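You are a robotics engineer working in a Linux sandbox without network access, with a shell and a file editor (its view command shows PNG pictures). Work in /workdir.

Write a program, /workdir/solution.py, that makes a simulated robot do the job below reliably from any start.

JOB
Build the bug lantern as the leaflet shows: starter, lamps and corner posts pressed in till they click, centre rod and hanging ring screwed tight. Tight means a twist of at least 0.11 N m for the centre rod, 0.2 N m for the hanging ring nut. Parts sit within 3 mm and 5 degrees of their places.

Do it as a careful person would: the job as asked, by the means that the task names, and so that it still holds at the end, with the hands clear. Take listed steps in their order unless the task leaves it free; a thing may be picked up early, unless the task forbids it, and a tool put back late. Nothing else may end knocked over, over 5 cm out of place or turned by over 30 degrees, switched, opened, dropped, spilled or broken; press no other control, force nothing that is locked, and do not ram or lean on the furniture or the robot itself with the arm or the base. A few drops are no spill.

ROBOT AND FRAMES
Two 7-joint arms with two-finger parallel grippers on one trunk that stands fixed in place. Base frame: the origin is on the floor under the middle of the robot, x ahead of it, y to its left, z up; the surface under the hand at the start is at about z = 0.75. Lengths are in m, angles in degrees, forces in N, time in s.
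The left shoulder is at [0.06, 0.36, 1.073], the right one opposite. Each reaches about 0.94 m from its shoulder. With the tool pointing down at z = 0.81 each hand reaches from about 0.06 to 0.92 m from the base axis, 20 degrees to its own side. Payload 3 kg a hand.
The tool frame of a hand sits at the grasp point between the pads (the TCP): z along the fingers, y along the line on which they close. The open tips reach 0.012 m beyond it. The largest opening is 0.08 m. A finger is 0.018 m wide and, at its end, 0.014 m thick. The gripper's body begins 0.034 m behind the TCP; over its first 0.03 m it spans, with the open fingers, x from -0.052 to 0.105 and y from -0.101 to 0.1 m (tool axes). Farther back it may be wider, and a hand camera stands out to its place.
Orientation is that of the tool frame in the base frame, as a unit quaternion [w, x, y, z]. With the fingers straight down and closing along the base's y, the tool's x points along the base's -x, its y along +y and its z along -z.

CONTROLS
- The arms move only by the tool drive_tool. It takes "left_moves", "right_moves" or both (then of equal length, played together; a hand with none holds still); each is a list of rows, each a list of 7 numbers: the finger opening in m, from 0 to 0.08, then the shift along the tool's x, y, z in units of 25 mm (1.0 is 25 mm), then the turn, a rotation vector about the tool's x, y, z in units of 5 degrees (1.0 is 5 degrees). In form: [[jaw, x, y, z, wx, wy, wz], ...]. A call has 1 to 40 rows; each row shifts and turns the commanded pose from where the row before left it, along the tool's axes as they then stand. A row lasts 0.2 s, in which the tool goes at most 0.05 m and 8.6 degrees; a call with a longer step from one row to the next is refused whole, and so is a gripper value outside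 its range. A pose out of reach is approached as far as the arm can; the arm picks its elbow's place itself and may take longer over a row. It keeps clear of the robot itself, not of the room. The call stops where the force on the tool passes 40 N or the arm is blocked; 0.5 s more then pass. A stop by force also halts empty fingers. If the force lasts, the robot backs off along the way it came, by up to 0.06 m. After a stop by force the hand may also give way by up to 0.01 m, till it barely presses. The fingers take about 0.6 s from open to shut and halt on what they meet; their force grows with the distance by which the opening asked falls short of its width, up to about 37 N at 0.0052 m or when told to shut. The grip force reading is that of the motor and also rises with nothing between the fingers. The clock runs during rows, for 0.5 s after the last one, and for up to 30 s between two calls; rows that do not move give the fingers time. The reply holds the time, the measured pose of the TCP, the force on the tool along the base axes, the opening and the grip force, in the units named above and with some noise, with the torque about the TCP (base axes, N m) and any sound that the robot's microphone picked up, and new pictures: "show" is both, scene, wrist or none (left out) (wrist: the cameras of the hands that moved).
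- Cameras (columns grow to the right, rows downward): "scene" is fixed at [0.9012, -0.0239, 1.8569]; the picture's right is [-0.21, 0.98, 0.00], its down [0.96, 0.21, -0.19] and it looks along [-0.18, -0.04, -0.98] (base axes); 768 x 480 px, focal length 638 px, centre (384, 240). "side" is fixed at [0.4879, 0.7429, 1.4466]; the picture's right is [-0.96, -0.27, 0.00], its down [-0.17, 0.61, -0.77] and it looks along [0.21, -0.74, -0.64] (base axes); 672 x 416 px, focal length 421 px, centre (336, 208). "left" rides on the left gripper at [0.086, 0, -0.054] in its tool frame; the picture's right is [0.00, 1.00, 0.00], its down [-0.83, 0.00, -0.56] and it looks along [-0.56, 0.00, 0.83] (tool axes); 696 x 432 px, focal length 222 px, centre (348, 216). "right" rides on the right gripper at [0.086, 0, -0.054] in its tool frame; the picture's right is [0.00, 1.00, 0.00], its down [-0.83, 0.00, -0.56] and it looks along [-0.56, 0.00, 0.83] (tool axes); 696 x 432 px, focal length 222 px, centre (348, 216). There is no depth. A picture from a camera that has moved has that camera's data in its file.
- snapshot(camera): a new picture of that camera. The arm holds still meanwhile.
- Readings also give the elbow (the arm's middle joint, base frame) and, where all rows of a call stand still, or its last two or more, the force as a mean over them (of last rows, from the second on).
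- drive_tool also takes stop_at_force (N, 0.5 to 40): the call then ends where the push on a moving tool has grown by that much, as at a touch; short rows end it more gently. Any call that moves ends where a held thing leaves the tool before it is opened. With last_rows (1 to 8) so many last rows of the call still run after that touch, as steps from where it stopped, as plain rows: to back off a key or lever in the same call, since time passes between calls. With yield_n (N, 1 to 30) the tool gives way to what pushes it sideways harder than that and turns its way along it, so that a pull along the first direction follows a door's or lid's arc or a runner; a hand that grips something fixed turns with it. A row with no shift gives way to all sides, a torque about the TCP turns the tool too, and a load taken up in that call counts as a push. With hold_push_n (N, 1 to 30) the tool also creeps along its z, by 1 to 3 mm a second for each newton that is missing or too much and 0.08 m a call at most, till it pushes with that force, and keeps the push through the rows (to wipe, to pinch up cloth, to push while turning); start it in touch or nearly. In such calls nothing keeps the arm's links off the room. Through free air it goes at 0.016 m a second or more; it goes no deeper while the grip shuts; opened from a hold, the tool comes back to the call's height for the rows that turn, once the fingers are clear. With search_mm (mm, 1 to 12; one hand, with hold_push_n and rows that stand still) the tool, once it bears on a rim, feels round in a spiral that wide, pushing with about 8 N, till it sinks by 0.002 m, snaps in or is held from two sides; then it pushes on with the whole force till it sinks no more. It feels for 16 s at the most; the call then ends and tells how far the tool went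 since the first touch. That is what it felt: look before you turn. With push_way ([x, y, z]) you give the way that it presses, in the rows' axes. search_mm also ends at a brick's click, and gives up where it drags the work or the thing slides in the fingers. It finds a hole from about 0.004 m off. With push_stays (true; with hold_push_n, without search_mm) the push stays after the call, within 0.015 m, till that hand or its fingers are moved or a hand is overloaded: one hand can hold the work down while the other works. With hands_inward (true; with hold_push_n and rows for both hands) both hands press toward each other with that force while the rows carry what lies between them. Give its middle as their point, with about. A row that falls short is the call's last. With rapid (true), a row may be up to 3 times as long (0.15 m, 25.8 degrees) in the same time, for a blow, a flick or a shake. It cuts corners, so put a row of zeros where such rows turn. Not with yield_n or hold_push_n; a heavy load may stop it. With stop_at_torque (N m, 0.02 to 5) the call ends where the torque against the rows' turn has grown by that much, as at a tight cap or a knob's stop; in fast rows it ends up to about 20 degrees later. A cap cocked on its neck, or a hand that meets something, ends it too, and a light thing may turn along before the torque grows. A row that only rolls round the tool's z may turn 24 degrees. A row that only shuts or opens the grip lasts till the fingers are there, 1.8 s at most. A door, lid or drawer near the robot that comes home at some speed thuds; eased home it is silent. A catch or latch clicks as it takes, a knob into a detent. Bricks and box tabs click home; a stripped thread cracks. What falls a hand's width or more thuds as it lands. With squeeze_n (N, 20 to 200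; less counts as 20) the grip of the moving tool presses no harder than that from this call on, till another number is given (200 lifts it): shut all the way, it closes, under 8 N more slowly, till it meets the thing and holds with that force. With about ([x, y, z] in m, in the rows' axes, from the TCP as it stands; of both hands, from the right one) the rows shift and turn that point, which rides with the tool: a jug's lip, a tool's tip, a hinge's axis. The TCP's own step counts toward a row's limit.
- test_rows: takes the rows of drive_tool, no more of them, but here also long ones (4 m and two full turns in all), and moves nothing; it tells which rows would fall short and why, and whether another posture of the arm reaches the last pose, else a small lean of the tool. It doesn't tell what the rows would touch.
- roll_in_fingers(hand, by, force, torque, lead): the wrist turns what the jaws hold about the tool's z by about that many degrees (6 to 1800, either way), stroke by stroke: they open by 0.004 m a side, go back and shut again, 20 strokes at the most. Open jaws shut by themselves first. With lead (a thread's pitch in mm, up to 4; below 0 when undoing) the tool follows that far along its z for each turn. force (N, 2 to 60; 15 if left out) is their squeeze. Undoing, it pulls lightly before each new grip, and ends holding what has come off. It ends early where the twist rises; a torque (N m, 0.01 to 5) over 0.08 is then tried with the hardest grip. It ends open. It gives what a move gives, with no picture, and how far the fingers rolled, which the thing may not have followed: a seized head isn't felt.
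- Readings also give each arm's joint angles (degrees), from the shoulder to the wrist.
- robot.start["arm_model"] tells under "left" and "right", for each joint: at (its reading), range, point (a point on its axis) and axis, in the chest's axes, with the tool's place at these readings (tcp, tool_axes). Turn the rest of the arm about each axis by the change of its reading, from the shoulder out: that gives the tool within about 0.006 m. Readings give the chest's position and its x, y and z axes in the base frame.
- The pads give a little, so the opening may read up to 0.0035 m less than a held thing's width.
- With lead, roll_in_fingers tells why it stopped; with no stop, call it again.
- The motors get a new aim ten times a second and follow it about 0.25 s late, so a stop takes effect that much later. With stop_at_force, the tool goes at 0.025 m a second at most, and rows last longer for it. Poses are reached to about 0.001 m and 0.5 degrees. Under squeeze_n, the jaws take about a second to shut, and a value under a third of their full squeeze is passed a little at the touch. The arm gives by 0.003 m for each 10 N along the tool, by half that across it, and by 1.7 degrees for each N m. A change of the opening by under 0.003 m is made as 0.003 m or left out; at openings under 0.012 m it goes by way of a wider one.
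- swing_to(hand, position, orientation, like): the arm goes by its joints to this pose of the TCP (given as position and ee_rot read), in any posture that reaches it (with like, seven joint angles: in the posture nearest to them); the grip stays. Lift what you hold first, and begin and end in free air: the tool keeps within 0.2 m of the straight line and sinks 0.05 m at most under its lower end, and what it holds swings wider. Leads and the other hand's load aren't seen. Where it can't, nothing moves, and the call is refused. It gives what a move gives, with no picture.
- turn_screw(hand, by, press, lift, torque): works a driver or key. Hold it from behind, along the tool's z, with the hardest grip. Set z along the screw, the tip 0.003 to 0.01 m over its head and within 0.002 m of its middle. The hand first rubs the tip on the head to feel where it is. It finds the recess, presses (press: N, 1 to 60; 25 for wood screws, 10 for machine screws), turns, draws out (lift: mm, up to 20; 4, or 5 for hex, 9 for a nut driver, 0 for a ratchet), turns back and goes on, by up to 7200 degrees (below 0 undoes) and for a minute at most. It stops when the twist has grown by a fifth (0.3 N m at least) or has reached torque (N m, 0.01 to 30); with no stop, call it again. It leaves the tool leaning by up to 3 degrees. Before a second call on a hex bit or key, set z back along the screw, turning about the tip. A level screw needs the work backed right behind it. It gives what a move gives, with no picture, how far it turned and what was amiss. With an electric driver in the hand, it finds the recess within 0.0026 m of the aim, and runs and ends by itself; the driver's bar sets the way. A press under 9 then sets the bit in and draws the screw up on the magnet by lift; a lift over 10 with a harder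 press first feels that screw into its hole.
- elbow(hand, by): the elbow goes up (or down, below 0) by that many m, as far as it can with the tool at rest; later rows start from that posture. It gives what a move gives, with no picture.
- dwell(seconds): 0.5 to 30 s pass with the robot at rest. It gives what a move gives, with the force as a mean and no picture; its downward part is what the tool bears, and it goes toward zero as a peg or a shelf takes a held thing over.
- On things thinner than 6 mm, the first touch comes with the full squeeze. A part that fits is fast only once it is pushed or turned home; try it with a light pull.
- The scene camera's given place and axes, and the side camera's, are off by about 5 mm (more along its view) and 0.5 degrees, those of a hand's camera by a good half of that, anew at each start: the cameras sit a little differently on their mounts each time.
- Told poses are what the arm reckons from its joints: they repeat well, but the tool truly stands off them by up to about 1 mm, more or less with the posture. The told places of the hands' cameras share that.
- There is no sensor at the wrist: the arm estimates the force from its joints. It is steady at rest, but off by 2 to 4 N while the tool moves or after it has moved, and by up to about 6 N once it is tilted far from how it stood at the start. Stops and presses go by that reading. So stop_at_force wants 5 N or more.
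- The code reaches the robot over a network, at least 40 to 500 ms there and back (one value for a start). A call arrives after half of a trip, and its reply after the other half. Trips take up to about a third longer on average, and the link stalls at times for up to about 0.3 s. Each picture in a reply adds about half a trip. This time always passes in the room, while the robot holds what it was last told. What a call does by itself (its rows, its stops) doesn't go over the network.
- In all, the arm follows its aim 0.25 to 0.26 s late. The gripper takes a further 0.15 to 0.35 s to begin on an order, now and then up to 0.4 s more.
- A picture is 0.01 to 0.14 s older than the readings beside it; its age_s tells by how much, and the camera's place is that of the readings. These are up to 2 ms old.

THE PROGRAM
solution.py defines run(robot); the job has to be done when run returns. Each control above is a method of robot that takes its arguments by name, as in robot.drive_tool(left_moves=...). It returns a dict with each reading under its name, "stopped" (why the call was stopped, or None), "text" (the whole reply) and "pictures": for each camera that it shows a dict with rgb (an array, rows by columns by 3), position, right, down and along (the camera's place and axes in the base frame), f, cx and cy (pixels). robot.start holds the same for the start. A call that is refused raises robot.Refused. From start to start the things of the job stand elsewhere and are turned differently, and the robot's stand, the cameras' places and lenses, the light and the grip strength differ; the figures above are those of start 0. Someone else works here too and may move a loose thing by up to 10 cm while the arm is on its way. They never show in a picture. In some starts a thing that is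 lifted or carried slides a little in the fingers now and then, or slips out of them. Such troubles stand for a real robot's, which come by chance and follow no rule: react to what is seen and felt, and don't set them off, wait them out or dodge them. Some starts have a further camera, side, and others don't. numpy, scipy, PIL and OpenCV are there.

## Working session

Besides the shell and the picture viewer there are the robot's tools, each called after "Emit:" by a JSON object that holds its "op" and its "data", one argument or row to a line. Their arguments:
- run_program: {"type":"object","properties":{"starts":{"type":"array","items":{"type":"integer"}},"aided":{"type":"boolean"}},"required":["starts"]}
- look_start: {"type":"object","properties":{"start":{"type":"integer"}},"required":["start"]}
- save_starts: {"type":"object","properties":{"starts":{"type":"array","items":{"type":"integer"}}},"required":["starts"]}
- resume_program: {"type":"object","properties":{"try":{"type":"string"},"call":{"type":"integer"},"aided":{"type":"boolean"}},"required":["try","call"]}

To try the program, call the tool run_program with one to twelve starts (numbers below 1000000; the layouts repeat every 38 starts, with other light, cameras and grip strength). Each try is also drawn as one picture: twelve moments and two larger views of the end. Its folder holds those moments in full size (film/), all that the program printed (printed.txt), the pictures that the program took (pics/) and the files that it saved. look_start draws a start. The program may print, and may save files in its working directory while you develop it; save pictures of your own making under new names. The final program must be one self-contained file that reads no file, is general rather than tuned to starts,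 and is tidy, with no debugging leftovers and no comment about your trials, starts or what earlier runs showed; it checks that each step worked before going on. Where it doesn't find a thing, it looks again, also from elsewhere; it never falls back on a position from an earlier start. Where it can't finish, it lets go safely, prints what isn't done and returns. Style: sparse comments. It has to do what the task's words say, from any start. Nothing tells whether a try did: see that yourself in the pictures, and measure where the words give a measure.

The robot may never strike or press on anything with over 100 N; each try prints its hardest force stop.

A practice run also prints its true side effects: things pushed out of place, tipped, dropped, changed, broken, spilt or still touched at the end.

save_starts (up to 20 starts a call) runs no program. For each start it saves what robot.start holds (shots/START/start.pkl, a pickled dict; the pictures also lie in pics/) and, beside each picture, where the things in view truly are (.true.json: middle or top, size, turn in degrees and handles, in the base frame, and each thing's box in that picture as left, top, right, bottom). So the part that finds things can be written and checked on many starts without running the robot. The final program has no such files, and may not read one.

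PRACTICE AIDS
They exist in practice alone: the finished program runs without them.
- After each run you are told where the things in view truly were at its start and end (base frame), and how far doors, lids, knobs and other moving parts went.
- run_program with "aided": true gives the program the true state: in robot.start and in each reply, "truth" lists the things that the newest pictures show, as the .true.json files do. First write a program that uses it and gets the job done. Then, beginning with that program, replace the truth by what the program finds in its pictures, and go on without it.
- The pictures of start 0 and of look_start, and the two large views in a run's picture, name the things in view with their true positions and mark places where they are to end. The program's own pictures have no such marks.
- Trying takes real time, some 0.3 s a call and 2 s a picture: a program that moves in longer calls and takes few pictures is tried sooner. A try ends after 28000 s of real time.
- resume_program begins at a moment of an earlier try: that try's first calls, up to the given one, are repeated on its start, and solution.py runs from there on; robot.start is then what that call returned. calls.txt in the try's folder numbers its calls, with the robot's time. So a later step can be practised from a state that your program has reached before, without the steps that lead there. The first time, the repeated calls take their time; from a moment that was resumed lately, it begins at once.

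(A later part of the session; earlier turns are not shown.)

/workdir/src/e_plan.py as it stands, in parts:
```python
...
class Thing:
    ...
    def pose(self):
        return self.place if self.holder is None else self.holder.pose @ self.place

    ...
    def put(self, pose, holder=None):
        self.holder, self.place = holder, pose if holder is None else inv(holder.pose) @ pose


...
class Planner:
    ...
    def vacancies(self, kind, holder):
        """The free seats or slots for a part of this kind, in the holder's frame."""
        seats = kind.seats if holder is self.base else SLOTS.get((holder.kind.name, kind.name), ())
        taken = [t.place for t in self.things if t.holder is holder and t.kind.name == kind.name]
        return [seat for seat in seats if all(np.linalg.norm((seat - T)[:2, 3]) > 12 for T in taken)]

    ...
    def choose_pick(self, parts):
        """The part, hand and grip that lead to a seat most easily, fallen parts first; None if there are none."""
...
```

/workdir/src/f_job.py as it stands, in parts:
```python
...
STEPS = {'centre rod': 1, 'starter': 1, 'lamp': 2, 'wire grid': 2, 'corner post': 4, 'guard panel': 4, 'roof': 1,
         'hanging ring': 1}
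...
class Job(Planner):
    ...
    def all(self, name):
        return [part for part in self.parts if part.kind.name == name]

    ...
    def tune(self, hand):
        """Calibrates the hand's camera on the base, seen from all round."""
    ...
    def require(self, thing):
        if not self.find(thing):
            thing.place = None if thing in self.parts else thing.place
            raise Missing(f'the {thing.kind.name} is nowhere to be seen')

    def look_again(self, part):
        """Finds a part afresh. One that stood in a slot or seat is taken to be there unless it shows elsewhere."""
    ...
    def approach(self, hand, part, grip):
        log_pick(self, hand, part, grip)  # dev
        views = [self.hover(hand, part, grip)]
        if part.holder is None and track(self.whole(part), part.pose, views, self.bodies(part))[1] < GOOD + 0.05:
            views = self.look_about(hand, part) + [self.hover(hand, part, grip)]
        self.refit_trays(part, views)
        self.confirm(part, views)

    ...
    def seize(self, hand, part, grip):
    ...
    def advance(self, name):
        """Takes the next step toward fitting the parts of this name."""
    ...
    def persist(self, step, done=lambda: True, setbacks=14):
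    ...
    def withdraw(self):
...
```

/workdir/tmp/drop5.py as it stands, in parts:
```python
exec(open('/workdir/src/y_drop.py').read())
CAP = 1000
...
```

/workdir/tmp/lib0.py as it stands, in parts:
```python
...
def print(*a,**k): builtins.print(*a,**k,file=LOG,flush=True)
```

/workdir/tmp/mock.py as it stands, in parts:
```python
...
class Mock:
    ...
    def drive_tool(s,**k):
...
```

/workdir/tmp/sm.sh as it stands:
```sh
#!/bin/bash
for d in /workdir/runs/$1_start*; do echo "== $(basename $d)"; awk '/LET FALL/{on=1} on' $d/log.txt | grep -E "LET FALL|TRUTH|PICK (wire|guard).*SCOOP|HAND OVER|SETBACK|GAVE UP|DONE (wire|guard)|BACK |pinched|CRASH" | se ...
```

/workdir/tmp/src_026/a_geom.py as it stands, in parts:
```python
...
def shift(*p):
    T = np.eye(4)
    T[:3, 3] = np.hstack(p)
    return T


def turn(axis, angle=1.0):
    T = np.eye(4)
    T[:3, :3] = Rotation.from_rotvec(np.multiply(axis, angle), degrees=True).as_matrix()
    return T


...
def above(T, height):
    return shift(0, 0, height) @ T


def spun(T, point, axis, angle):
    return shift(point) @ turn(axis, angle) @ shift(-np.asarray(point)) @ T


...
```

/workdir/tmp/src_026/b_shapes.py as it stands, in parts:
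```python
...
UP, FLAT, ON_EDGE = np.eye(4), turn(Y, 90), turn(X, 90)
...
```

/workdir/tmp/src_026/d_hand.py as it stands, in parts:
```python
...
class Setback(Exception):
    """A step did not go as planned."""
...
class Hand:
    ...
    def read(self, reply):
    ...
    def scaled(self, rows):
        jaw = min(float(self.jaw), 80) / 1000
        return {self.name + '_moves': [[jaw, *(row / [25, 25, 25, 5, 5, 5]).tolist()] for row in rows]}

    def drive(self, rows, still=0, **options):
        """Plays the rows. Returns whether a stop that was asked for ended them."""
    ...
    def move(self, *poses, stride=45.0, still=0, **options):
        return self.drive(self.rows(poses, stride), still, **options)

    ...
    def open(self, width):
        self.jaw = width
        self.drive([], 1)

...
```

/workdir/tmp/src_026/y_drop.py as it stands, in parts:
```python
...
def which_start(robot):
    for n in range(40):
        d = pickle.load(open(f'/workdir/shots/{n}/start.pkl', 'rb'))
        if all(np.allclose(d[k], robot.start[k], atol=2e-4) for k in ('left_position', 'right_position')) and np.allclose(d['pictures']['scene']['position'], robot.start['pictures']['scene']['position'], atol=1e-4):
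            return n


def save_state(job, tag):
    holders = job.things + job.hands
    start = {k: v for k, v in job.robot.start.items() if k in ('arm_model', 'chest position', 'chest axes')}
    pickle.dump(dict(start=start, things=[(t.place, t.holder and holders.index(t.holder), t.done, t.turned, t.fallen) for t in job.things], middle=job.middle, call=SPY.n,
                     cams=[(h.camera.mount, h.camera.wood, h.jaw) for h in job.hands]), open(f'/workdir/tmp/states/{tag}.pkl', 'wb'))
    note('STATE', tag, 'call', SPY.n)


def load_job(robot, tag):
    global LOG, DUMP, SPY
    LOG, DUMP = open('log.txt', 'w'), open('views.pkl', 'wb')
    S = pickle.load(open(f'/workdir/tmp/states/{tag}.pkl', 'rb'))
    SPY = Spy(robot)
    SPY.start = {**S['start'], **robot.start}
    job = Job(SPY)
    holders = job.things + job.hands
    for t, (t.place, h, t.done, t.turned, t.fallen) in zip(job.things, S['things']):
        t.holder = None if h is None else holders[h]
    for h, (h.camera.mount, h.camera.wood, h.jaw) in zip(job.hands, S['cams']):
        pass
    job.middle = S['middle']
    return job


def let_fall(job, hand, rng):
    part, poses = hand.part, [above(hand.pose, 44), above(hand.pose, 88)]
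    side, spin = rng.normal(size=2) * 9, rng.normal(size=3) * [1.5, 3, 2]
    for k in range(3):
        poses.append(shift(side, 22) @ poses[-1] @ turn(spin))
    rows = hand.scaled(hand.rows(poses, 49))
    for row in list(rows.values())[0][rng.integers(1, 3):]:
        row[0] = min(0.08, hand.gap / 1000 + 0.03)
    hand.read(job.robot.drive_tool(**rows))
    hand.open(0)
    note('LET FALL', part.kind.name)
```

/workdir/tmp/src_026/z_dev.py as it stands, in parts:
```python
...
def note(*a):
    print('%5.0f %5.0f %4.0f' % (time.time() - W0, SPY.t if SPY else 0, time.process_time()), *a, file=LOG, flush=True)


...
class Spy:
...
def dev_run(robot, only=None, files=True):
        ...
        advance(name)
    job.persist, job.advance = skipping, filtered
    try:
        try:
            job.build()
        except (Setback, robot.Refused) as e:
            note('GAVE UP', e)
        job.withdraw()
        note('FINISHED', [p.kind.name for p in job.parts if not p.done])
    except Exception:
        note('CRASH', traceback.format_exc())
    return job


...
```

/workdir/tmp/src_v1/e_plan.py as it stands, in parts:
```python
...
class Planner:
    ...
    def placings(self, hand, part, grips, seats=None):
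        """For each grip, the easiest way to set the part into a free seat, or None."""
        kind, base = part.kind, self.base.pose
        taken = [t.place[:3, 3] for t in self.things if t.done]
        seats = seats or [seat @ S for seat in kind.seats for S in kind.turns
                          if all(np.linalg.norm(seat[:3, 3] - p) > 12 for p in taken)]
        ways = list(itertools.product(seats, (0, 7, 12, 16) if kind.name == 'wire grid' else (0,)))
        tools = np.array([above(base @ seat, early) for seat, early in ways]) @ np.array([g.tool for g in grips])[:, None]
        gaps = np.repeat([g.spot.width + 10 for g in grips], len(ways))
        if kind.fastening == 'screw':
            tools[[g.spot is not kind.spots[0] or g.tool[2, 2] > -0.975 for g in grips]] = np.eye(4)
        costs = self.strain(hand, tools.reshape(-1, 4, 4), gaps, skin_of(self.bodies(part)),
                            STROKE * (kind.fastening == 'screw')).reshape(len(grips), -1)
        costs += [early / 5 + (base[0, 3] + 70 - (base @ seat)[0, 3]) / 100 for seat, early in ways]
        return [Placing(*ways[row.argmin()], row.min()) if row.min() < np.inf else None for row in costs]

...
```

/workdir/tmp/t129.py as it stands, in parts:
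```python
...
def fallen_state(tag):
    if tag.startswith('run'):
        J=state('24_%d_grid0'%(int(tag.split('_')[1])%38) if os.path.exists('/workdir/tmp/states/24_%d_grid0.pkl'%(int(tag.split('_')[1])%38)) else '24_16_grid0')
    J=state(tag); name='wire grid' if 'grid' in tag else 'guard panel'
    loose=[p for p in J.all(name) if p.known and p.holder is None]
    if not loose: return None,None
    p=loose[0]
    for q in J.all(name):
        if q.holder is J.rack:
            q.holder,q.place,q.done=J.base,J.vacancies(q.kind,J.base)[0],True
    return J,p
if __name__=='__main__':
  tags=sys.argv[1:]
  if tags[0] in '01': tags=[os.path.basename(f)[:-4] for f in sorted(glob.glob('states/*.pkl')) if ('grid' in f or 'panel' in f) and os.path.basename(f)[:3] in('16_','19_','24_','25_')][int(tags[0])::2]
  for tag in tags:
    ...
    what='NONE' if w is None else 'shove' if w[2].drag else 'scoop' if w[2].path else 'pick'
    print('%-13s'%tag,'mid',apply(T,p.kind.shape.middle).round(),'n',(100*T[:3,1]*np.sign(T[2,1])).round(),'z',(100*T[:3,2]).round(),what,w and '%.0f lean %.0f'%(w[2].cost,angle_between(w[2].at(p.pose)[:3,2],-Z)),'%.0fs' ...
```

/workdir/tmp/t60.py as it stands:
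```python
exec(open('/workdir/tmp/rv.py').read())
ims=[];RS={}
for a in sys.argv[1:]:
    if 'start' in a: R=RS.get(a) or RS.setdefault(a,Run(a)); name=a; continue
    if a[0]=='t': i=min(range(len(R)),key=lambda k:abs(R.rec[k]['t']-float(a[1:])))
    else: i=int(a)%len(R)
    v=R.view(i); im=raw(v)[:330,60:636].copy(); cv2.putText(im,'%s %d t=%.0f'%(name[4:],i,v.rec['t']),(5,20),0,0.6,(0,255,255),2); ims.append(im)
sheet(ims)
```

```bash
cd /workdir/tmp; python3 - <<'EOF'
s=open('t129.py').read()
s=s.replace("""    return J,p
""","""    for other in list(STEPS)[:list(STEPS).index(name)]:
        for q in J.all(other):
            if q.holder is not J.base:
                q.holder,q.place,q.done=J.base,J.vacancies(q.kind,J.base)[0],True
    return J,p
""")
s=s.replace("""'%.0fs'%(time.time()-t),flush=True)""","""w and w[2].drag and np.round(w[2].drag),'%.0fs'%(time.time()-t),flush=True)
    if w and w[2].drag:
        p.put(shift(*w[2].drag)@p.pose); w=J.choose_pick([p]); print('      then',w and (round(w[2].cost),w[2].drag and np.round(w[2].drag)),flush=True)""")
s=s.replace("[:3] in('16_','19_','24_','25_')]","[:3] in('24_','25_','27_')]")
open('t129.py','w').write(s)
EOF
export OMP_NUM_THREADS=1; python3 t129.py 0 > /tmp/o1.txt 2>&1 & python3 t129.py 1 > /tmp/o2.txt 2>&1; wait; cat /tmp/o1.txt /tmp/o2.txt | sed 's/\. / /g; s/\.\]/]/g; s/  */ /g; s/ n \[[^]]*\]//; s/ None / /'
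```

```text
24_16_grid0 mid [ -40 -103 62] z [ 5 42 91] scoop 34 lean 14 4s
24_17_grid1 mid [ -5 -148 16] z [ 10 -96 -25] scoop 56 lean 31 9s
24_18_grid0 mid [ -40 -178 27] z [ 6 -86 50] scoop 63 lean 31 39s
24_18_panel1 mid [-39 45 53] z [ 1 -38 92] scoop 15 lean 10 3s
24_20_grid0 mid [ -62 -178 25] z [ 2 -89 45] scoop 57 lean 28 31s
24_20_panel2 mid [-45 186 9] z [ -0 97 -23] NONE None 8s
24_22_grid1 mid [ -28 -152 15] z [ 4 -96 -26] scoop 53 lean 34 15s
24_22_panel2 mid [-42 -28 21] z [ -1 -100 -0] scoop 43 lean 30 2s
24_24_grid1 mid [-45 -41 48] z [-0 46 89] shove 68 lean 18 [48 -0 0] 13s
 then (35, None)
24_25_grid1 mid [-23 -44 48] z [ 0 50 86] shove 68 lean 18 [48 -0 0] 13s
 then (35, None)
24_26_grid0 mid [ -38 -177 28] z [ 4 -86 50] scoop 51 lean 40 41s
24_26_panel1 mid [-48 156 21] z [ -0 96 -28] scoop 38 lean 29 5s
24_28_panel1 mid [-47 9 52] z [-0 44 90] scoop 16 lean 14 3s
24_30_panel1 mid [-45 44 53] z [ -0 -37 93] scoop 15 lean 9 3s
24_31_panel0 mid [-33 94 53] z [ 0 -38 93] scoop 15 lean 10 3s
24_16_grid1 mid [-57 -86 70] z [ -0 -0 100] pick 10 lean 30 4s
24_17_panel0 mid [-36 93 54] z [ -0 -36 93] scoop 15 lean 9 3s
24_18_grid1 mid [ -48 -158 16] z [-13 -96 -24] scoop 52 lean 31 25s
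24_18_panel2 mid [-31 -82 22] z [ 3 -100 -0] scoop 44 lean 30 1s
24_19_panel0 mid [-36 185 8] z [ -3 99 -14] shove 201 lean 0 [-18 -1 0] 9s
 then (201, array([-18., -1., 0]))
24_20_panel1 mid [-49 102 63] z [ 5 -49 87] scoop 15 lean 18 3s
24_22_grid0 mid [ -37 -143 65] z [ 9 -33 94] scoop 34 lean 9 4s
24_22_panel1 mid [-44 -78 20] z [ 0 -95 30] scoop 36 lean 37 4s
24_24_grid0 mid [ -39 -179 31] z [ 9 -85 52] scoop 50 lean 1 5s
24_24_panel1 mid [-45 160 18] z [ -6 97 -25] scoop 39 lean 23 4s
24_25_panel0 mid [-44 190 8] z [ 1 99 -16] shove 73 lean 0 [-48 0 0] 10s
 then (49, None)
24_26_grid1 mid [ -31 -152 19] z [ -0 -96 -27] scoop 52 lean 33 34s
24_28_grid0 mid [-40 -90 51] z [-1 37 93] scoop 34 lean 3 6s
24_30_grid0 mid [-42 -93 50] z [ 0 42 91] scoop 34 lean 1 4s
24_31_grid1 mid [-26 -45 49] z [-1 50 86] shove 68 lean 18 [48 -0 0] 14s
 then (35, None)
24_31_panel3 mid [-35 77 56] z [ 2 -38 93] scoop 15 lean 10 3s
```

```bash
cd /workdir; python3 -m py_compile src/e_plan.py && echo ok; cat > tmp/drop6.py <<'EOF'
exec(open('/workdir/src/y_drop.py').read())
CAP = 900


def topple(job, hand, rng, side):
    part = hand.part
    hand.move(above(hand.pose, 22))
    hand.move(shift(rng.uniform(-6, 6), side * rng.uniform(0, 6), rng.uniform(0, 8)) @ spun(hand.pose, hand.pose[:3, 3] - 100 * Z, X, -side * rng.uniform(6, 14)) @ turn(rng.normal(size=3) * [0, 2, 2]))
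    rows = hand.scaled(hand.rows([above(hand.pose, 8), above(hand.pose, 50), above(hand.pose, 90)], 49))
    for row in list(rows.values())[0]:
        row[0] = 0.03
    hand.read(job.robot.drive_tool(**rows))
    note('LET FALL', part.kind.name)


def run(robot):
    global LOG, DUMP, SPY
    LOG, DUMP = open('log.txt', 'w'), open('views.pkl', 'wb')
    n = which_start(robot)
    SPY = Spy(robot)
    job = Job(SPY)
    rng = np.random.default_rng(n + 7000)

    def fall(part, k, side):
        def step():
            p, hand, grip = job.choose_pick([part])
            job.approach(hand, p, grip)
            job.seize(hand, p, grip)
        job.persist(step, setbacks=3)
        hand = part.holder
        topple(job, hand, rng, side)
        part.put(part.pose)
        hand.part, part.fallen = None, True
        job.require(part)
        hand.drive([], 1)
        save_state(job, f'27_{n}_{part.kind.name.split()[-1]}{k}')
        note('TRUTH', [(t['centre'], t['tilt']) for t in SPY.truth if t['name'] == part.kind.name and t['tilt'] > 5], part.holder and 'in slot')
    try:
        job.persist(job.survey, setbacks=6)
        job.persist(job.draw_in_base)
        job.persist(lambda: job.tune(job.hands[0]))
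        grids = job.all('wire grid')
        for k, (part, side) in enumerate([(grids[0], -1), (grids[1], 1 if n % 2 else -1)]):
            try:
                fall(part, k, side)
                done = job.all('wire grid')
                def step():
                    if any(h.part for h in job.hands):
                        return job.advance('wire grid')
                    way = job.choose_pick([part])
                    if way is None:
                        job.failed.clear()
                        job.look_again(part)
                        raise Setback('no way')
                    job.approach(*way[1::-1], way[2])
                    (job.drag if way[2].drag else job.seize)(*way[1::-1], way[2])
                job.persist(step, lambda: part.holder is job.base, 4)
            except (Setback, robot.Refused) as e:
                note('GAVE UP', e)
                job.withdraw()
                job.shaken = False
                break
        job.withdraw()
        note('FINISHED')
    except Exception:
        note('CRASH', traceback.format_exc())
EOF
tmp/build.sh /workdir/tmp/drop6.py
```

```text
ok
2523 solution.py
```

Emit:
{"op": "run_program", "data": {
  "starts": [17,18,20,22,25,31],
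  "aided": true
}}

```text
start 17: the program ran to its end; ended at 481 s after 164 calls; force stops 0; side effects: none; picture: runs/027_start17/film.png
truly, at the start (base frame, m): bug lantern base middle [0.763, 0.093, 0.773], turned -94.0 degrees; guard panel middle [0.668, 0.508, 0.806], turned 0.0 degrees; guard panel middle [0.668, 0.458, 0.806], turned 0.0 degrees; guard panel middle [0.668, 0.408, 0.806], turned 0.0 degrees; guard panel middle [0.668, 0.358, 0.806], turned 0.0 degrees; wire grid middle [0.668, 0.304, 0.804], turned 0.0 degrees; wire grid middle [0.668, 0.254, 0.804], turned 0.0 degrees; lantern roof middle [0.685, -0.112, 0.772], turned 0.0 degrees; corner post middle [0.795, 0.26, 0.814], turned 0.0 degrees; corner post middle [0.795, 0.34, 0.814], turned 0.0 degrees; corner post middle [0.795, 0.42, 0.814], turned 0.0 degrees; corner post middle [0.795, 0.5, 0.814], turned 0.0 degrees; violet lamp middle [0.909, -0.237, 0.758], turned 108.0 degrees; violet lamp middle [0.87, -0.384, 0.758], turned 162.0 degrees; lamp starter middle [0.62, -0.305, 0.771], turned 0.0 degrees; centre rod middle [0.805, -0.225, 0.834], turned 0.0 degrees
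truly, at the end (base frame, m): bug lantern base middle [0.655, 0.099, 0.773], turned -90.0 degrees; guard panel middle [0.69, 0.55, 0.806], turned 7.0 degrees; guard panel middle [0.696, 0.501, 0.806], turned 7.0 degrees; guard panel middle [0.702, 0.451, 0.806], turned 7.0 degrees; guard panel middle [0.705, 0.398, 0.774], turned 7.0 degrees; wire grid middle [0.626, 0.099, 0.83], turned -90.0 degrees; wire grid middle [0.684, 0.098, 0.83], turned -90.0 degrees; lantern roof middle [0.685, -0.112, 0.772], turned 0.0 degrees; corner post middle [0.846, 0.316, 0.814], turned 7.0 degrees; corner post middle [0.837, 0.395, 0.814], turned 7.0 degrees; corner post middle [0.827, 0.475, 0.814], turned 7.0 degrees; corner post middle [0.817, 0.554, 0.814], turned 7.0 degrees; violet lamp middle [0.909, -0.237, 0.758], turned 108.0 degrees; violet lamp middle [0.87, -0.384, 0.758], turned 162.0 degrees; lamp starter middle [0.62, -0.305, 0.771], turned 0.0 degrees; centre rod middle [0.805, -0.225, 0.834], turned 0.0 degrees

start 18: the program ran to its end; ended at 398 s after 167 calls; force stops 0; side effects: none; picture: runs/027_start18/film.png
truly, at the start (base frame, m): bug lantern base middle [0.736, 0.055, 0.773], turned -95.0 degrees; guard panel middle [0.668, 0.458, 0.806], turned 0.0 degrees; guard panel middle [0.668, 0.408, 0.806], turned 0.0 degrees; guard panel middle [0.668, 0.358, 0.806], turned 0.0 degrees; guard panel middle [0.668, 0.308, 0.806], turned 0.0 degrees; wire grid middle [0.668, 0.254, 0.804], turned 0.0 degrees; wire grid middle [0.668, 0.204, 0.804], turned 0.0 degrees; lantern roof middle [0.677, -0.158, 0.772], turned 2.0 degrees; corner post middle [0.795, 0.21, 0.814], turned 0.0 degrees; corner post middle [0.795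, 0.29, 0.814], turned 0.0 degrees; corner post middle [0.795, 0.37, 0.814], turned 0.0 degrees; corner post middle [0.795, 0.45, 0.814], turned 0.0 degrees; violet lamp middle [0.902, -0.355, 0.758], turned -166.0 degrees; violet lamp middle [0.904, -0.227, 0.758], turned -86.0 degrees; lamp starter middle [0.618, -0.353, 0.771], turned 2.0 degrees; centre rod middle [0.8, -0.267, 0.834], turned 2.0 degrees
truly, at the end (base frame, m): bug lantern base middle [0.656, 0.051, 0.773], turned -92.0 degrees; guard panel middle [0.678, 0.47, 0.806], turned -1.0 degrees; guard panel middle [0.676, 0.42, 0.806], turned -1.0 degrees; guard panel middle [0.676, 0.37, 0.806], turned -1.0 degrees; guard panel middle [0.675, 0.32, 0.806], turned -1.0 degrees; wire grid middle [0.628, 0.052, 0.83], turned -92.0 degrees; wire grid middle [0.685, 0.05, 0.83], turned 88.0 degrees; lantern roof middle [0.677, -0.158, 0.772], turned 2.0 degrees; corner post middle [0.799, 0.216, 0.814], turned -1.0 degrees; corner post middle [0.801, 0.295, 0.814], turned -1.0 degrees; corner post middle [0.802, 0.375, 0.814], turned -1.0 degrees; corner post middle [0.804, 0.456, 0.814], turned -1.0 degrees; violet lamp middle [0.902, -0.355, 0.758], turned -166.0 degrees; violet lamp middle [0.904, -0.227, 0.758], turned -86.0 degrees; lamp starter middle [0.618, -0.353, 0.771], turned 2.0 degrees; centre rod middle [0.8, -0.267, 0.834], turned 2.0 degrees

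start 20: the program ran to its end; ended at 377 s after 164 calls; force stops 0; side effects: none; picture: runs/027_start20/film.png
truly, at the start (base frame, m): bug lantern base middle [0.74, 0.107, 0.773], turned -94.0 degrees; guard panel middle [0.681, 0.507, 0.806], turned 2.0 degrees; guard panel middle [0.682, 0.457, 0.806], turned 2.0 degrees; guard panel middle [0.684, 0.407, 0.806], turned 2.0 degrees; guard panel middle [0.685, 0.357, 0.806], turned 2.0 degrees; wire grid middle [0.687, 0.303, 0.804], turned 2.0 degrees; wire grid middle [0.689, 0.253, 0.804], turned 2.0 degrees; lantern roof middle [0.673, -0.125, 0.772], turned 3.0 degrees; corner post middle [0.815, 0.263, 0.814], turned 2.0 degrees; corner post middle [0.813, 0.343, 0.814], turned 2.0 degrees; corner post middle [0.81, 0.423, 0.814], turned 2.0 degrees; corner post middle [0.808, 0.503, 0.814], turned 2.0 degrees; violet lamp middle [0.904, -0.326, 0.758], turned 42.0 degrees; violet lamp middle [0.903, -0.154, 0.758], turned -150.0 degrees; lamp starter middle [0.617, -0.321, 0.771], turned 3.0 degrees; centre rod middle [0.798, -0.233, 0.834], turned 3.0 degrees
truly, at the end (base frame, m): bug lantern base middle [0.66, 0.089, 0.773], turned -92.0 degrees; guard panel middle [0.68, 0.507, 0.806], turned 2.0 degrees; guard panel middle [0.682, 0.457, 0.806], turned 2.0 degrees; guard panel middle [0.684, 0.407, 0.806], turned 2.0 degrees; guard panel middle [0.686, 0.357, 0.806], turned 2.0 degrees; wire grid middle [0.631, 0.09, 0.83], turned -92.0 degrees; wire grid middle [0.686, 0.089, 0.83], turned -92.0 degrees; lantern roof middle [0.673, -0.125, 0.772], turned 3.0 degrees; corner post middle [0.816, 0.263, 0.814], turned 2.0 degrees; corner post middle [0.813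, 0.343, 0.814], turned 2.0 degrees; corner post middle [0.81, 0.423, 0.814], turned 2.0 degrees; corner post middle [0.807, 0.503, 0.814], turned 2.0 degrees; violet lamp middle [0.904, -0.326, 0.758], turned 42.0 degrees; violet lamp middle [0.903, -0.154, 0.758], turned -150.0 degrees; lamp starter middle [0.617, -0.321, 0.771], turned 3.0 degrees; centre rod middle [0.798, -0.233, 0.834], turned 3.0 degrees

start 22: the program ran to its end; ended at 293 s after 111 calls; force stops 0; side effects: none; picture: runs/027_start22/film.png
truly, at the start (base frame, m): bug lantern base middle [0.727, -0.01, 0.773], turned 85.0 degrees; guard panel middle [0.718, 0.408, 0.806], turned 0.0 degrees; guard panel middle [0.718, 0.358, 0.806], turned 0.0 degrees; guard panel middle [0.718, 0.308, 0.806], turned 0.0 degrees; guard panel middle [0.718, 0.258, 0.806], turned 0.0 degrees; wire grid middle [0.718, 0.204, 0.804], turned 0.0 degrees; wire grid middle [0.718, 0.154, 0.804], turned 0.0 degrees; lantern roof middle [0.729, -0.218, 0.772], turned 0.0 degrees; corner post middle [0.845, 0.16, 0.814], turned 0.0 degrees; corner post middle [0.845, 0.24, 0.814], turned 0.0 degrees; corner post middle [0.845, 0.32, 0.814], turned 0.0 degrees; corner post middle [0.845, 0.4, 0.814], turned 0.0 degrees; violet lamp middle [0.815, -0.388, 0.806], turned 101.0 degrees; violet lamp middle [0.926, -0.458, 0.758], turned 29.0 degrees; lamp starter middle [0.666, -0.411, 0.771], turned 0.0 degrees; centre rod middle [0.85, -0.33, 0.834], turned 0.0 degrees
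truly, at the end (base frame, m): bug lantern base middle [0.703, -0.002, 0.773], turned 90.0 degrees; guard panel middle [0.718, 0.408, 0.806], turned 0.0 degrees; guard panel middle [0.718, 0.358, 0.806], turned 0.0 degrees; guard panel middle [0.718, 0.308, 0.806], turned 0.0 degrees; guard panel middle [0.718, 0.258, 0.806], turned 0.0 degrees; wire grid middle [0.674, -0.001, 0.83], turned -90.0 degrees; wire grid middle [0.732, -0.002, 0.83], turned -90.0 degrees; lantern roof middle [0.729, -0.218, 0.772], turned 0.0 degrees; corner post middle [0.845, 0.16, 0.814], turned 0.0 degrees; corner post middle [0.845, 0.24, 0.814], turned 0.0 degrees; corner post middle [0.845, 0.32, 0.814], turned 0.0 degrees; corner post middle [0.845, 0.4, 0.814], turned 0.0 degrees; violet lamp middle [0.815, -0.388, 0.806], turned 101.0 degrees; violet lamp middle [0.926, -0.458, 0.758], turned 29.0 degrees; lamp starter middle [0.666, -0.411, 0.771], turned 0.0 degrees; centre rod middle [0.85, -0.33, 0.834], turned 0.0 degrees

start 25: the program ran to its end; ended at 352 s after 144 calls; force stops 0; side effects: none; picture: runs/027_start25/film.png
truly, at the start (base frame, m): bug lantern base middle [0.712, 0.099, 0.773], turned -92.0 degrees; guard panel middle [0.668, 0.508, 0.806], turned 0.0 degrees; guard panel middle [0.668, 0.458, 0.806], turned 0.0 degrees; guard panel middle [0.668, 0.408, 0.806], turned 0.0 degrees; guard panel middle [0.668, 0.358, 0.806], turned 0.0 degrees; wire grid middle [0.668, 0.304, 0.804], turned 0.0 degrees; wire grid middle [0.668, 0.254, 0.804], turned 0.0 degrees; lantern roof middle [0.667, -0.119, 0.772], turned 4.0 degrees; corner post middle [0.795, 0.26, 0.814], turned 0.0 degrees; corner post middle [0.795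, 0.34, 0.814], turned 0.0 degrees; corner post middle [0.795, 0.42, 0.814], turned 0.0 degrees; corner post middle [0.795, 0.5, 0.814], turned 0.0 degrees; violet lamp middle [0.913, -0.193, 0.758], turned -30.0 degrees; violet lamp middle [0.776, -0.363, 0.758], turned 3.0 degrees; lamp starter middle [0.616, -0.316, 0.771], turned 4.0 degrees; centre rod middle [0.795, -0.223, 0.834], turned 4.0 degrees
truly, at the end (base frame, m): bug lantern base middle [0.65, 0.095, 0.773], turned -90.0 degrees; guard panel middle [0.671, 0.512, 0.806], turned -1.0 degrees; guard panel middle [0.67, 0.462, 0.806], turned -1.0 degrees; guard panel middle [0.669, 0.412, 0.806], turned -1.0 degrees; guard panel middle [0.669, 0.362, 0.806], turned -1.0 degrees; wire grid middle [0.618, 0.095, 0.83], turned -90.0 degrees; wire grid middle [0.681, 0.095, 0.83], turned -90.0 degrees; lantern roof middle [0.667, -0.119, 0.772], turned 4.0 degrees; corner post middle [0.794, 0.263, 0.814], turned -1.0 degrees; corner post middle [0.795, 0.343, 0.814], turned -1.0 degrees; corner post middle [0.797, 0.423, 0.814], turned -1.0 degrees; corner post middle [0.798, 0.503, 0.814], turned -1.0 degrees; violet lamp middle [0.913, -0.193, 0.758], turned -30.0 degrees; violet lamp middle [0.776, -0.363, 0.758], turned 3.0 degrees; lamp starter middle [0.616, -0.316, 0.771], turned 4.0 degrees; centre rod middle [0.795, -0.223, 0.834], turned 4.0 degrees

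start 31: the program ran to its end; ended at 443 s after 169 calls; force stops 0; side effects: none; picture: runs/027_start31/film.png
truly, at the start (base frame, m): bug lantern base middle [0.717, 0.058, 0.773], turned 100.0 degrees; guard panel middle [0.668, 0.458, 0.806], turned 0.0 degrees; guard panel middle [0.668, 0.408, 0.806], turned 0.0 degrees; guard panel middle [0.668, 0.358, 0.806], turned 0.0 degrees; guard panel middle [0.668, 0.308, 0.806], turned 0.0 degrees; wire grid middle [0.668, 0.254, 0.804], turned 0.0 degrees; wire grid middle [0.668, 0.204, 0.804], turned 0.0 degrees; lantern roof middle [0.685, -0.162, 0.772], turned 0.0 degrees; corner post middle [0.795, 0.21, 0.814], turned 0.0 degrees; corner post middle [0.795, 0.29, 0.814], turned 0.0 degrees; corner post middle [0.795, 0.37, 0.814], turned 0.0 degrees; corner post middle [0.795, 0.45, 0.814], turned 0.0 degrees; violet lamp middle [0.895, -0.197, 0.758], turned -134.0 degrees; violet lamp middle [0.797, -0.381, 0.806], turned -82.0 degrees; lamp starter middle [0.62, -0.355, 0.771], turned 0.0 degrees; centre rod middle [0.805, -0.275, 0.834], turned 0.0 degrees
truly, at the end (base frame, m): bug lantern base middle [0.655, 0.051, 0.773], turned 100.0 degrees; guard panel middle [0.669, 0.463, 0.806], turned 0.0 degrees; guard panel middle [0.669, 0.413, 0.806], turned 0.0 degrees; guard panel middle [0.669, 0.363, 0.806], turned 0.0 degrees; guard panel middle [0.668, 0.317, 0.806], turned 0.0 degrees; wire grid middle [0.628, 0.047, 0.83], turned -80.0 degrees; wire grid middle [0.686, 0.056, 0.83], turned 100.0 degrees; lantern roof middle [0.685, -0.162, 0.772], turned 0.0 degrees; corner post middle [0.794, 0.215, 0.814], turned 0.0 degrees; corner post middle [0.795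, 0.295, 0.814], turned 0.0 degrees; corner post middle [0.796, 0.375, 0.814], turned 0.0 degrees; corner post middle [0.796, 0.455, 0.814], turned 0.0 degrees; violet lamp middle [0.895, -0.197, 0.758], turned -134.0 degrees; violet lamp middle [0.797, -0.381, 0.806], turned -82.0 degrees; lamp starter middle [0.62, -0.355, 0.771], turned 0.0 degrees; centre rod middle [0.805, -0.275, 0.834], turned 0.0 degrees
```

```bash
cd /workdir; for n in 17 18 25 31; do echo == $n; awk '$2>=110' runs/027_start$n/log.txt | grep "PICK\|SETBACK\|LET FALL\|DONE\|BACK\|GAVE\|DRAGGED\|TRUTH\|pinched\|bad grip\|HAND OVER\|JUMP" | cut -c7-12,17- | sed 's/  */ /g; s/drag None //; s/skew 0 //; s/\[ /[/g; s/-0\. /0 /g; s/\. / /g; s/\.\]/]/g; s/wire grid //; s/ at \[[^]]*\] along \[[^]]*\] x \[[^]]*\]//; s/\(lean [0-9]*\).*/\1/' | cut -c1-130; done
```

```text
== 17
 119 PICK left spot(0,96,w3) cost 4.0 lean 0
 136 JUMP [652 203 778] -1.0 63 nearest before [668 254 804]
 136 LET FALL wire grid
 163 TRUTH [([0.652, 0.203, 0.778], 63)] None
 163 PICK left spot(-5.11111,0,w3) cost 45.6 SCOOP open 37 lean 38
 188 pinched 2.0
 188 HAND OVER left spot(0,96,w3) cost 3.3 [596.2 134.4 1011.4] z[-30 -64 71] yaw 65.0
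 229 DONE wire grid
 229 PICK left spot(0,96,w3) cost 4.7 lean 0
 254 JUMP guard panel [669 366 806] -1.0 4 nearest before [668 358 806]
 254 JUMP [668 337 807] -1.0 36 nearest before [669 317 833]
 254 LET FALL wire grid
 287 TRUTH [([0.668, 0.337, 0.807], 36)] None
 287 PICK left spot(0,0,w-3) drag [48 -1 0] cost 58.0 SCOOP open 9 lean 18
 324 JUMP guard panel [692 514 806] 7.0 0 nearest before [668 508 806]
 324 JUMP guard panel [698 464 806] 7.0 0 nearest before [668 458 806]
 324 JUMP corner post [849 284 814] 7.0 0 nearest before [795 260 814]
 324 JUMP corner post [839 363 814] 7.0 0 nearest before [795 340 814]
 324 JUMP corner post [829 443 814] 7.0 0 nearest before [795 420 814]
 324 JUMP corner post [819 522 814] 7.0 0 nearest before [795 500 814]
 327 DRAGGED [48 -1 0] ERR [0.2 -3.7 -1 ] tilt 35.6/36 yaw 178.8/7.0
 348 PICK left spot(31.8889,0,w3) cost 16.3 SCOOP open 18 lean 1
 380 JUMP guard panel [690 506 806] 7.0 4 nearest before [692 514 806]
 380 JUMP guard panel [697 456 806] 7.0 4 nearest before [698 464 806]
 380 JUMP guard panel [703 407 806] 7.0 4 nearest before [705 415 806]
 380 JUMP corner post [828 430 814] 7.0 2 nearest before [829 443 814]
 380 JUMP corner post [818 509 814] 7.0 2 nearest before [819 522 814]
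 380 pinched 5.4
 383 JUMP guard panel [690 550 806] 7.0 4 nearest before [692 514 806]
 383 JUMP corner post [827 475 814] 7.0 0 nearest before [829 443 814]
 383 JUMP corner post [817 554 814] 7.0 0 nearest before [819 522 814]
 383 bad grip 0 5.4
 386 JUMP guard panel [705 398 774] 7.0 71 nearest before [703 407 806]
 406 SETBACK: the jaws missed the wire grid
 433 PICK left spot(34,96,w3) cost 5.7 lean 0
 471 DONE wire grid
== 18
 122 JUMP [661 153 779] 0.0 62 nearest before [668 204 804]
 122 LET FALL wire grid
 149 TRUTH [([0.661, 0.153, 0.779], 62)] None
 149 PICK right spot(0,0,w3) cost 51.8 SCOOP open 34 lean 33
 230 JUMP guard panel [676 470 806] -2.0 4 nearest before [668 458 806]
 230 JUMP guard panel [675 420 806] -2.0 4 nearest before [668 408 806]
 230 JUMP guard panel [673 370 806] -2.0 4 nearest before [668 358 806]
 230 JUMP guard panel [671 320 806] -2.0 3 nearest before [668 308 806]
 230 JUMP corner post [803 455 814] -2.0 0 nearest before [795 450 814]
 230 pinched 2.3
 230 HAND OVER right spot(0,96,w3) cost 3.8 [598.7 12.1 1017.7] z[-34 72 61] yaw 115.0
 244 SETBACK: the has shifted in the fingers
 246 HAND OVER right spot(0,96,w3) cost 3.3 [593.2 23.2 1010.7] z[-28 60 75] yaw 116.2
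 280 DONE wire grid
 280 PICK left spot(0,96,w3) cost 4.7 lean 0
 297 JUMP [656 197 769] -2.0 105 nearest before [668 204 804]
 297 LET FALL wire grid
 327 TRUTH [([0.656, 0.193, 0.767], 105)] None
 327 PICK left spot(40.8889,0,w3) cost 47.6 SCOOP open 37 lean 30
 347 JUMP corner post [802 375 814] -1.0 0 nearest before [795 370 814]
 347 pinched 2.3
 347 HAND OVER left spot(0,96,w3) cost 4.2 [580 78.7 1029.7] z[0 -77 64] yaw 90.0
 387 DONE wire grid
== 25
 112 PICK left spot(0,96,w3) cost 4.0 lean 0
 129 JUMP [674 201 780] 3.0 63 nearest before [668 254 804]
 129 LET FALL wire grid
 154 TRUTH [([0.674, 0.201, 0.78], 63)] None
 154 PICK left spot(5.11111,0,w3) cost 55.6 SCOOP open 38 lean 32
 202 pinched 2.3
 202 HAND OVER left spot(0,96,w3) cost 3.3 [594.3 127.9 1014.3] z[-30 -64 71] yaw -115.0
 212 SETBACK: the has shifted in the fingers
 215 HAND OVER left spot(-8,96,w3) cost 3.5 [693.5 127.6 1014 ] z[-27 -57 77] yaw -116.0
 220 SETBACK: the has shifted in the fingers
 223 HAND OVER left spot(-16,96,w3) cost 3.6 [593.5 128.7 1015.1] z[-25 -54 80] yaw -116.6
 266 DONE wire grid
 266 PICK left spot(0,96,w3) cost 4.6 lean 0
 287 LET FALL wire grid
 313 TRUTH [] in slot
 313 PICK left spot(0,96,w3) cost 4.9 lean 0
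 343 DONE wire grid
== 31
 122 JUMP [652 151 783] 3.0 62 nearest before [668 204 804]
 122 LET FALL wire grid
 146 TRUTH [([0.652, 0.151, 0.783], 62)] None
 146 PICK right spot(-27.3333,0,w3) cost 18.6 SCOOP open 20 lean 19
 175 bad grip 20.485281374238568 20.5
 201 SETBACK: the jaws missed the wire grid
 209 PICK right spot(-36.4444,0,w3) cost 19.3 SCOOP open 20 lean 18
 245 pinched 2.5
 262 DONE wire grid
 262 PICK left spot(0,96,w3) cost 4.7 lean 0
 283 JUMP guard panel [668 318 806] 0.0 4 nearest before [668 308 806]
 283 JUMP [669 292 798] 0.0 31 nearest before [670 275 826]
 283 LET FALL wire grid
 312 TRUTH [([0.669, 0.292, 0.798], 31)] None
 312 PICK left spot(0,0,w-3) drag [48 0 0] cost 58.3 SCOOP open 9 lean 18
 374 DRAGGED [48 0 0] ERR [0.6 -0.5 -0.2] tilt 30.8/30 yaw 179.6/-1.0
 393 PICK left spot(27.3333,0,w3) cost 16.0 SCOOP open 18 lean 6
 418 pinched 2.2
 434 DONE wire grid
```

```bash
cd /workdir; awk '$2>=287 && $2<=386' runs/027_start17/log.txt | grep -v "  view\|JUMP\|test" | sed "s/{'left_mean.*//; s/{'right_mean.*//; s/q \[[^]]*\]//; s/T \[[^]]*\]//" | cut -c7-190 | head -50; cd tmp;  OMP_NUM_THREADS=1 python3 t60.py 027_start17 t280 t312 t335 t372
```

```text
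  287   61     #107 l drive 1  [649.6 289.6 989.5]  F [-2.0, 0.5, 1.6]  gap 79.9/0  
  287   61 STATE 27_17_grid1 call 107
  287   61 TRUTH [([0.668, 0.337, 0.807], 36)] None
  287   80 PICK wire grid left spot(0,0,w-3) at [70.   3.1 52.1] along [ -1. -82. -57.] x [  0. -57.  82.] skew 0 drag [48. -1.  0.] cost 58.0 SCOOP open 9 lean 18 [ 16.  26. -11. 127.
  315   80     #108 l drive 37  [598.  335.8 867.3]  F [-1.1, -0.8, 0.6]  gap 79.9/0  
  315   80   refit rack 0.84 [711.2 384.3 749.4] z[  0   0 100] yaw -0.7 
  315   80   refit wire grid 1.15 [664.7 308.  765.4] z[ 5 58 81] yaw 178.8 ERR [-0.8 -0.  -1. ] tilt 35.6/36 yaw 178.8/-1.0
  318   80     #110 l drive 1  [597.4 336.4 867.2]  F [-1.6, 0.4, 0.5]  gap 9.5/0  
  318   80     #111 l drive 1  [598.4 336.7 857.6]  F [-1.8, -1.1, 1.7]  gap 9.5/0  
  321   80     #112 l drive 1 {'stop_at_force': 8} [596.8 337.4 813. ]  F [-0.3, -1.4, 2.7]  gap 9.5/0  
  324   80     #113 l drive 2 {'stop_at_force': 12} [650.2 335.2 811.4]  F [-3.9, -1.4, 1.0]  gap 9.5/0  
  325   80     #114 l drive 1  [646.5 335.  811.4]  F [-0.3, -1.3, 1.0]  gap 9.5/0  
  327   80     #115 l drive 4  [646.1 335.6 881.3]  F [-1.9, -2.0, -0.5]  gap 9.5/0  
  327   80 DRAGGED [48. -1.  0.] ERR [ 0.2 -3.7 -1. ] tilt 35.6/36 yaw 178.8/7.0
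  332   80     #116 l drive 21  [672.8 237.4 989.9]  F [-0.9, 0.4, 0.3]  gap 79.9/0  
  335   80     #118 l drive 9  [742.8 376.5 988.4]  F [-1.0, -1.7, 0.4]  gap 79.9/0  
  340   81     #120 l drive 19  [693.1 327.3 990.3]  F [-1.3, 0.4, -0.1]  gap 79.9/0  
  348   81     #122 l drive 34  [693.2 286.7 989.1]  F [-0.9, 1.0, 0.5]  gap 79.9/0  
  348   81   refit rack 0.49 [709.3 388.3 749.2] z[  0   0 100] yaw 6.5 
  348   87   seek wire grid 1.14 [718.4 311.7 766. ] z[-7 58 81] yaw -172.9 ERR [-0.1  0.6 -0.4] tilt 35.6/36 yaw -172.9/7.0
  348   87   refit wire grid 1.19 [718.5 311.7 765.9] z[-7 58 81] yaw -172.9 ERR [-0.   0.6 -0.5] tilt 35.6/36 yaw -172.9/7.0
  348   90 PICK wire grid left spot(31.8889,0,w3) at [-31.9   0.   98. ] along [   0.   -0. -100.] x [100.   0.  -0.] skew 0 drag None cost 16.3 SCOOP open 18 lean 1 [-2. 38.  0. 95.  
  362   90     #124 l drive 19  [743.1 375.2 912. ]  F [-1.4, -1.4, -0.4]  gap 79.9/0  
  362   90   refit rack 0.61 [705.8 387.7 749.7] z[  0   0 100] yaw 7.3 
  362   90   refit wire grid 1.23 [718.4 311.3 766.5] z[-7 58 81] yaw -172.9 ERR [-0.1  0.3  0.1] tilt 35.7/36 yaw -172.9/7.0
  365   90     #127 l drive 1  [743.  375.2 912.1]  F [-1.4, -1.3, -0.7]  gap 18.0/0  
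  366   90     #128 l drive 1  [742.3 376.  902.7]  F [-1.4, -1.2, 0.9]  gap 18.0/0  
  369   90     #129 l drive 2 {'stop_at_force': 8} [743.1 375.3 856.9]  F [-0.8, -0.1, 4.8]  gap 18.0/0  
  370   90     #130 l drive 3  [743.9 365.6 844.9]  F [0.5, -0.3, 2.2]  gap 18.0/0  
  376   90     #131 l drive 1  [745.1 365.7 849.2]  F [-4.4, -2.3, 8.5]  gap 12.6/36  
  380   90     #132 l drive 16  [750.8 308.5 867.9]  F [0.1, -2.6, -1.5]  gap 5.4/37  
  380   90   pinched 5.4
  383   90     #133 l drive 13 {'stop_at_force': 12} [747.4 353.7 856.8]  F [-1.2, -4.1, 2.4]  gap 5.4/38 stopped in row 12 (left hand): the force on the tool changed by as much as was
  383   90 bad grip 0 5.4
  385   90     #134 l drive 1  [746.7 354.2 856.3]  F [1.2, -0.3, 1.4]  gap 18.4/0  
  386   90     #135 l drive 4  [746.3 353.9 910.9]  F [-2.3, -0.5, 0.2]  gap 18.4/0  
```

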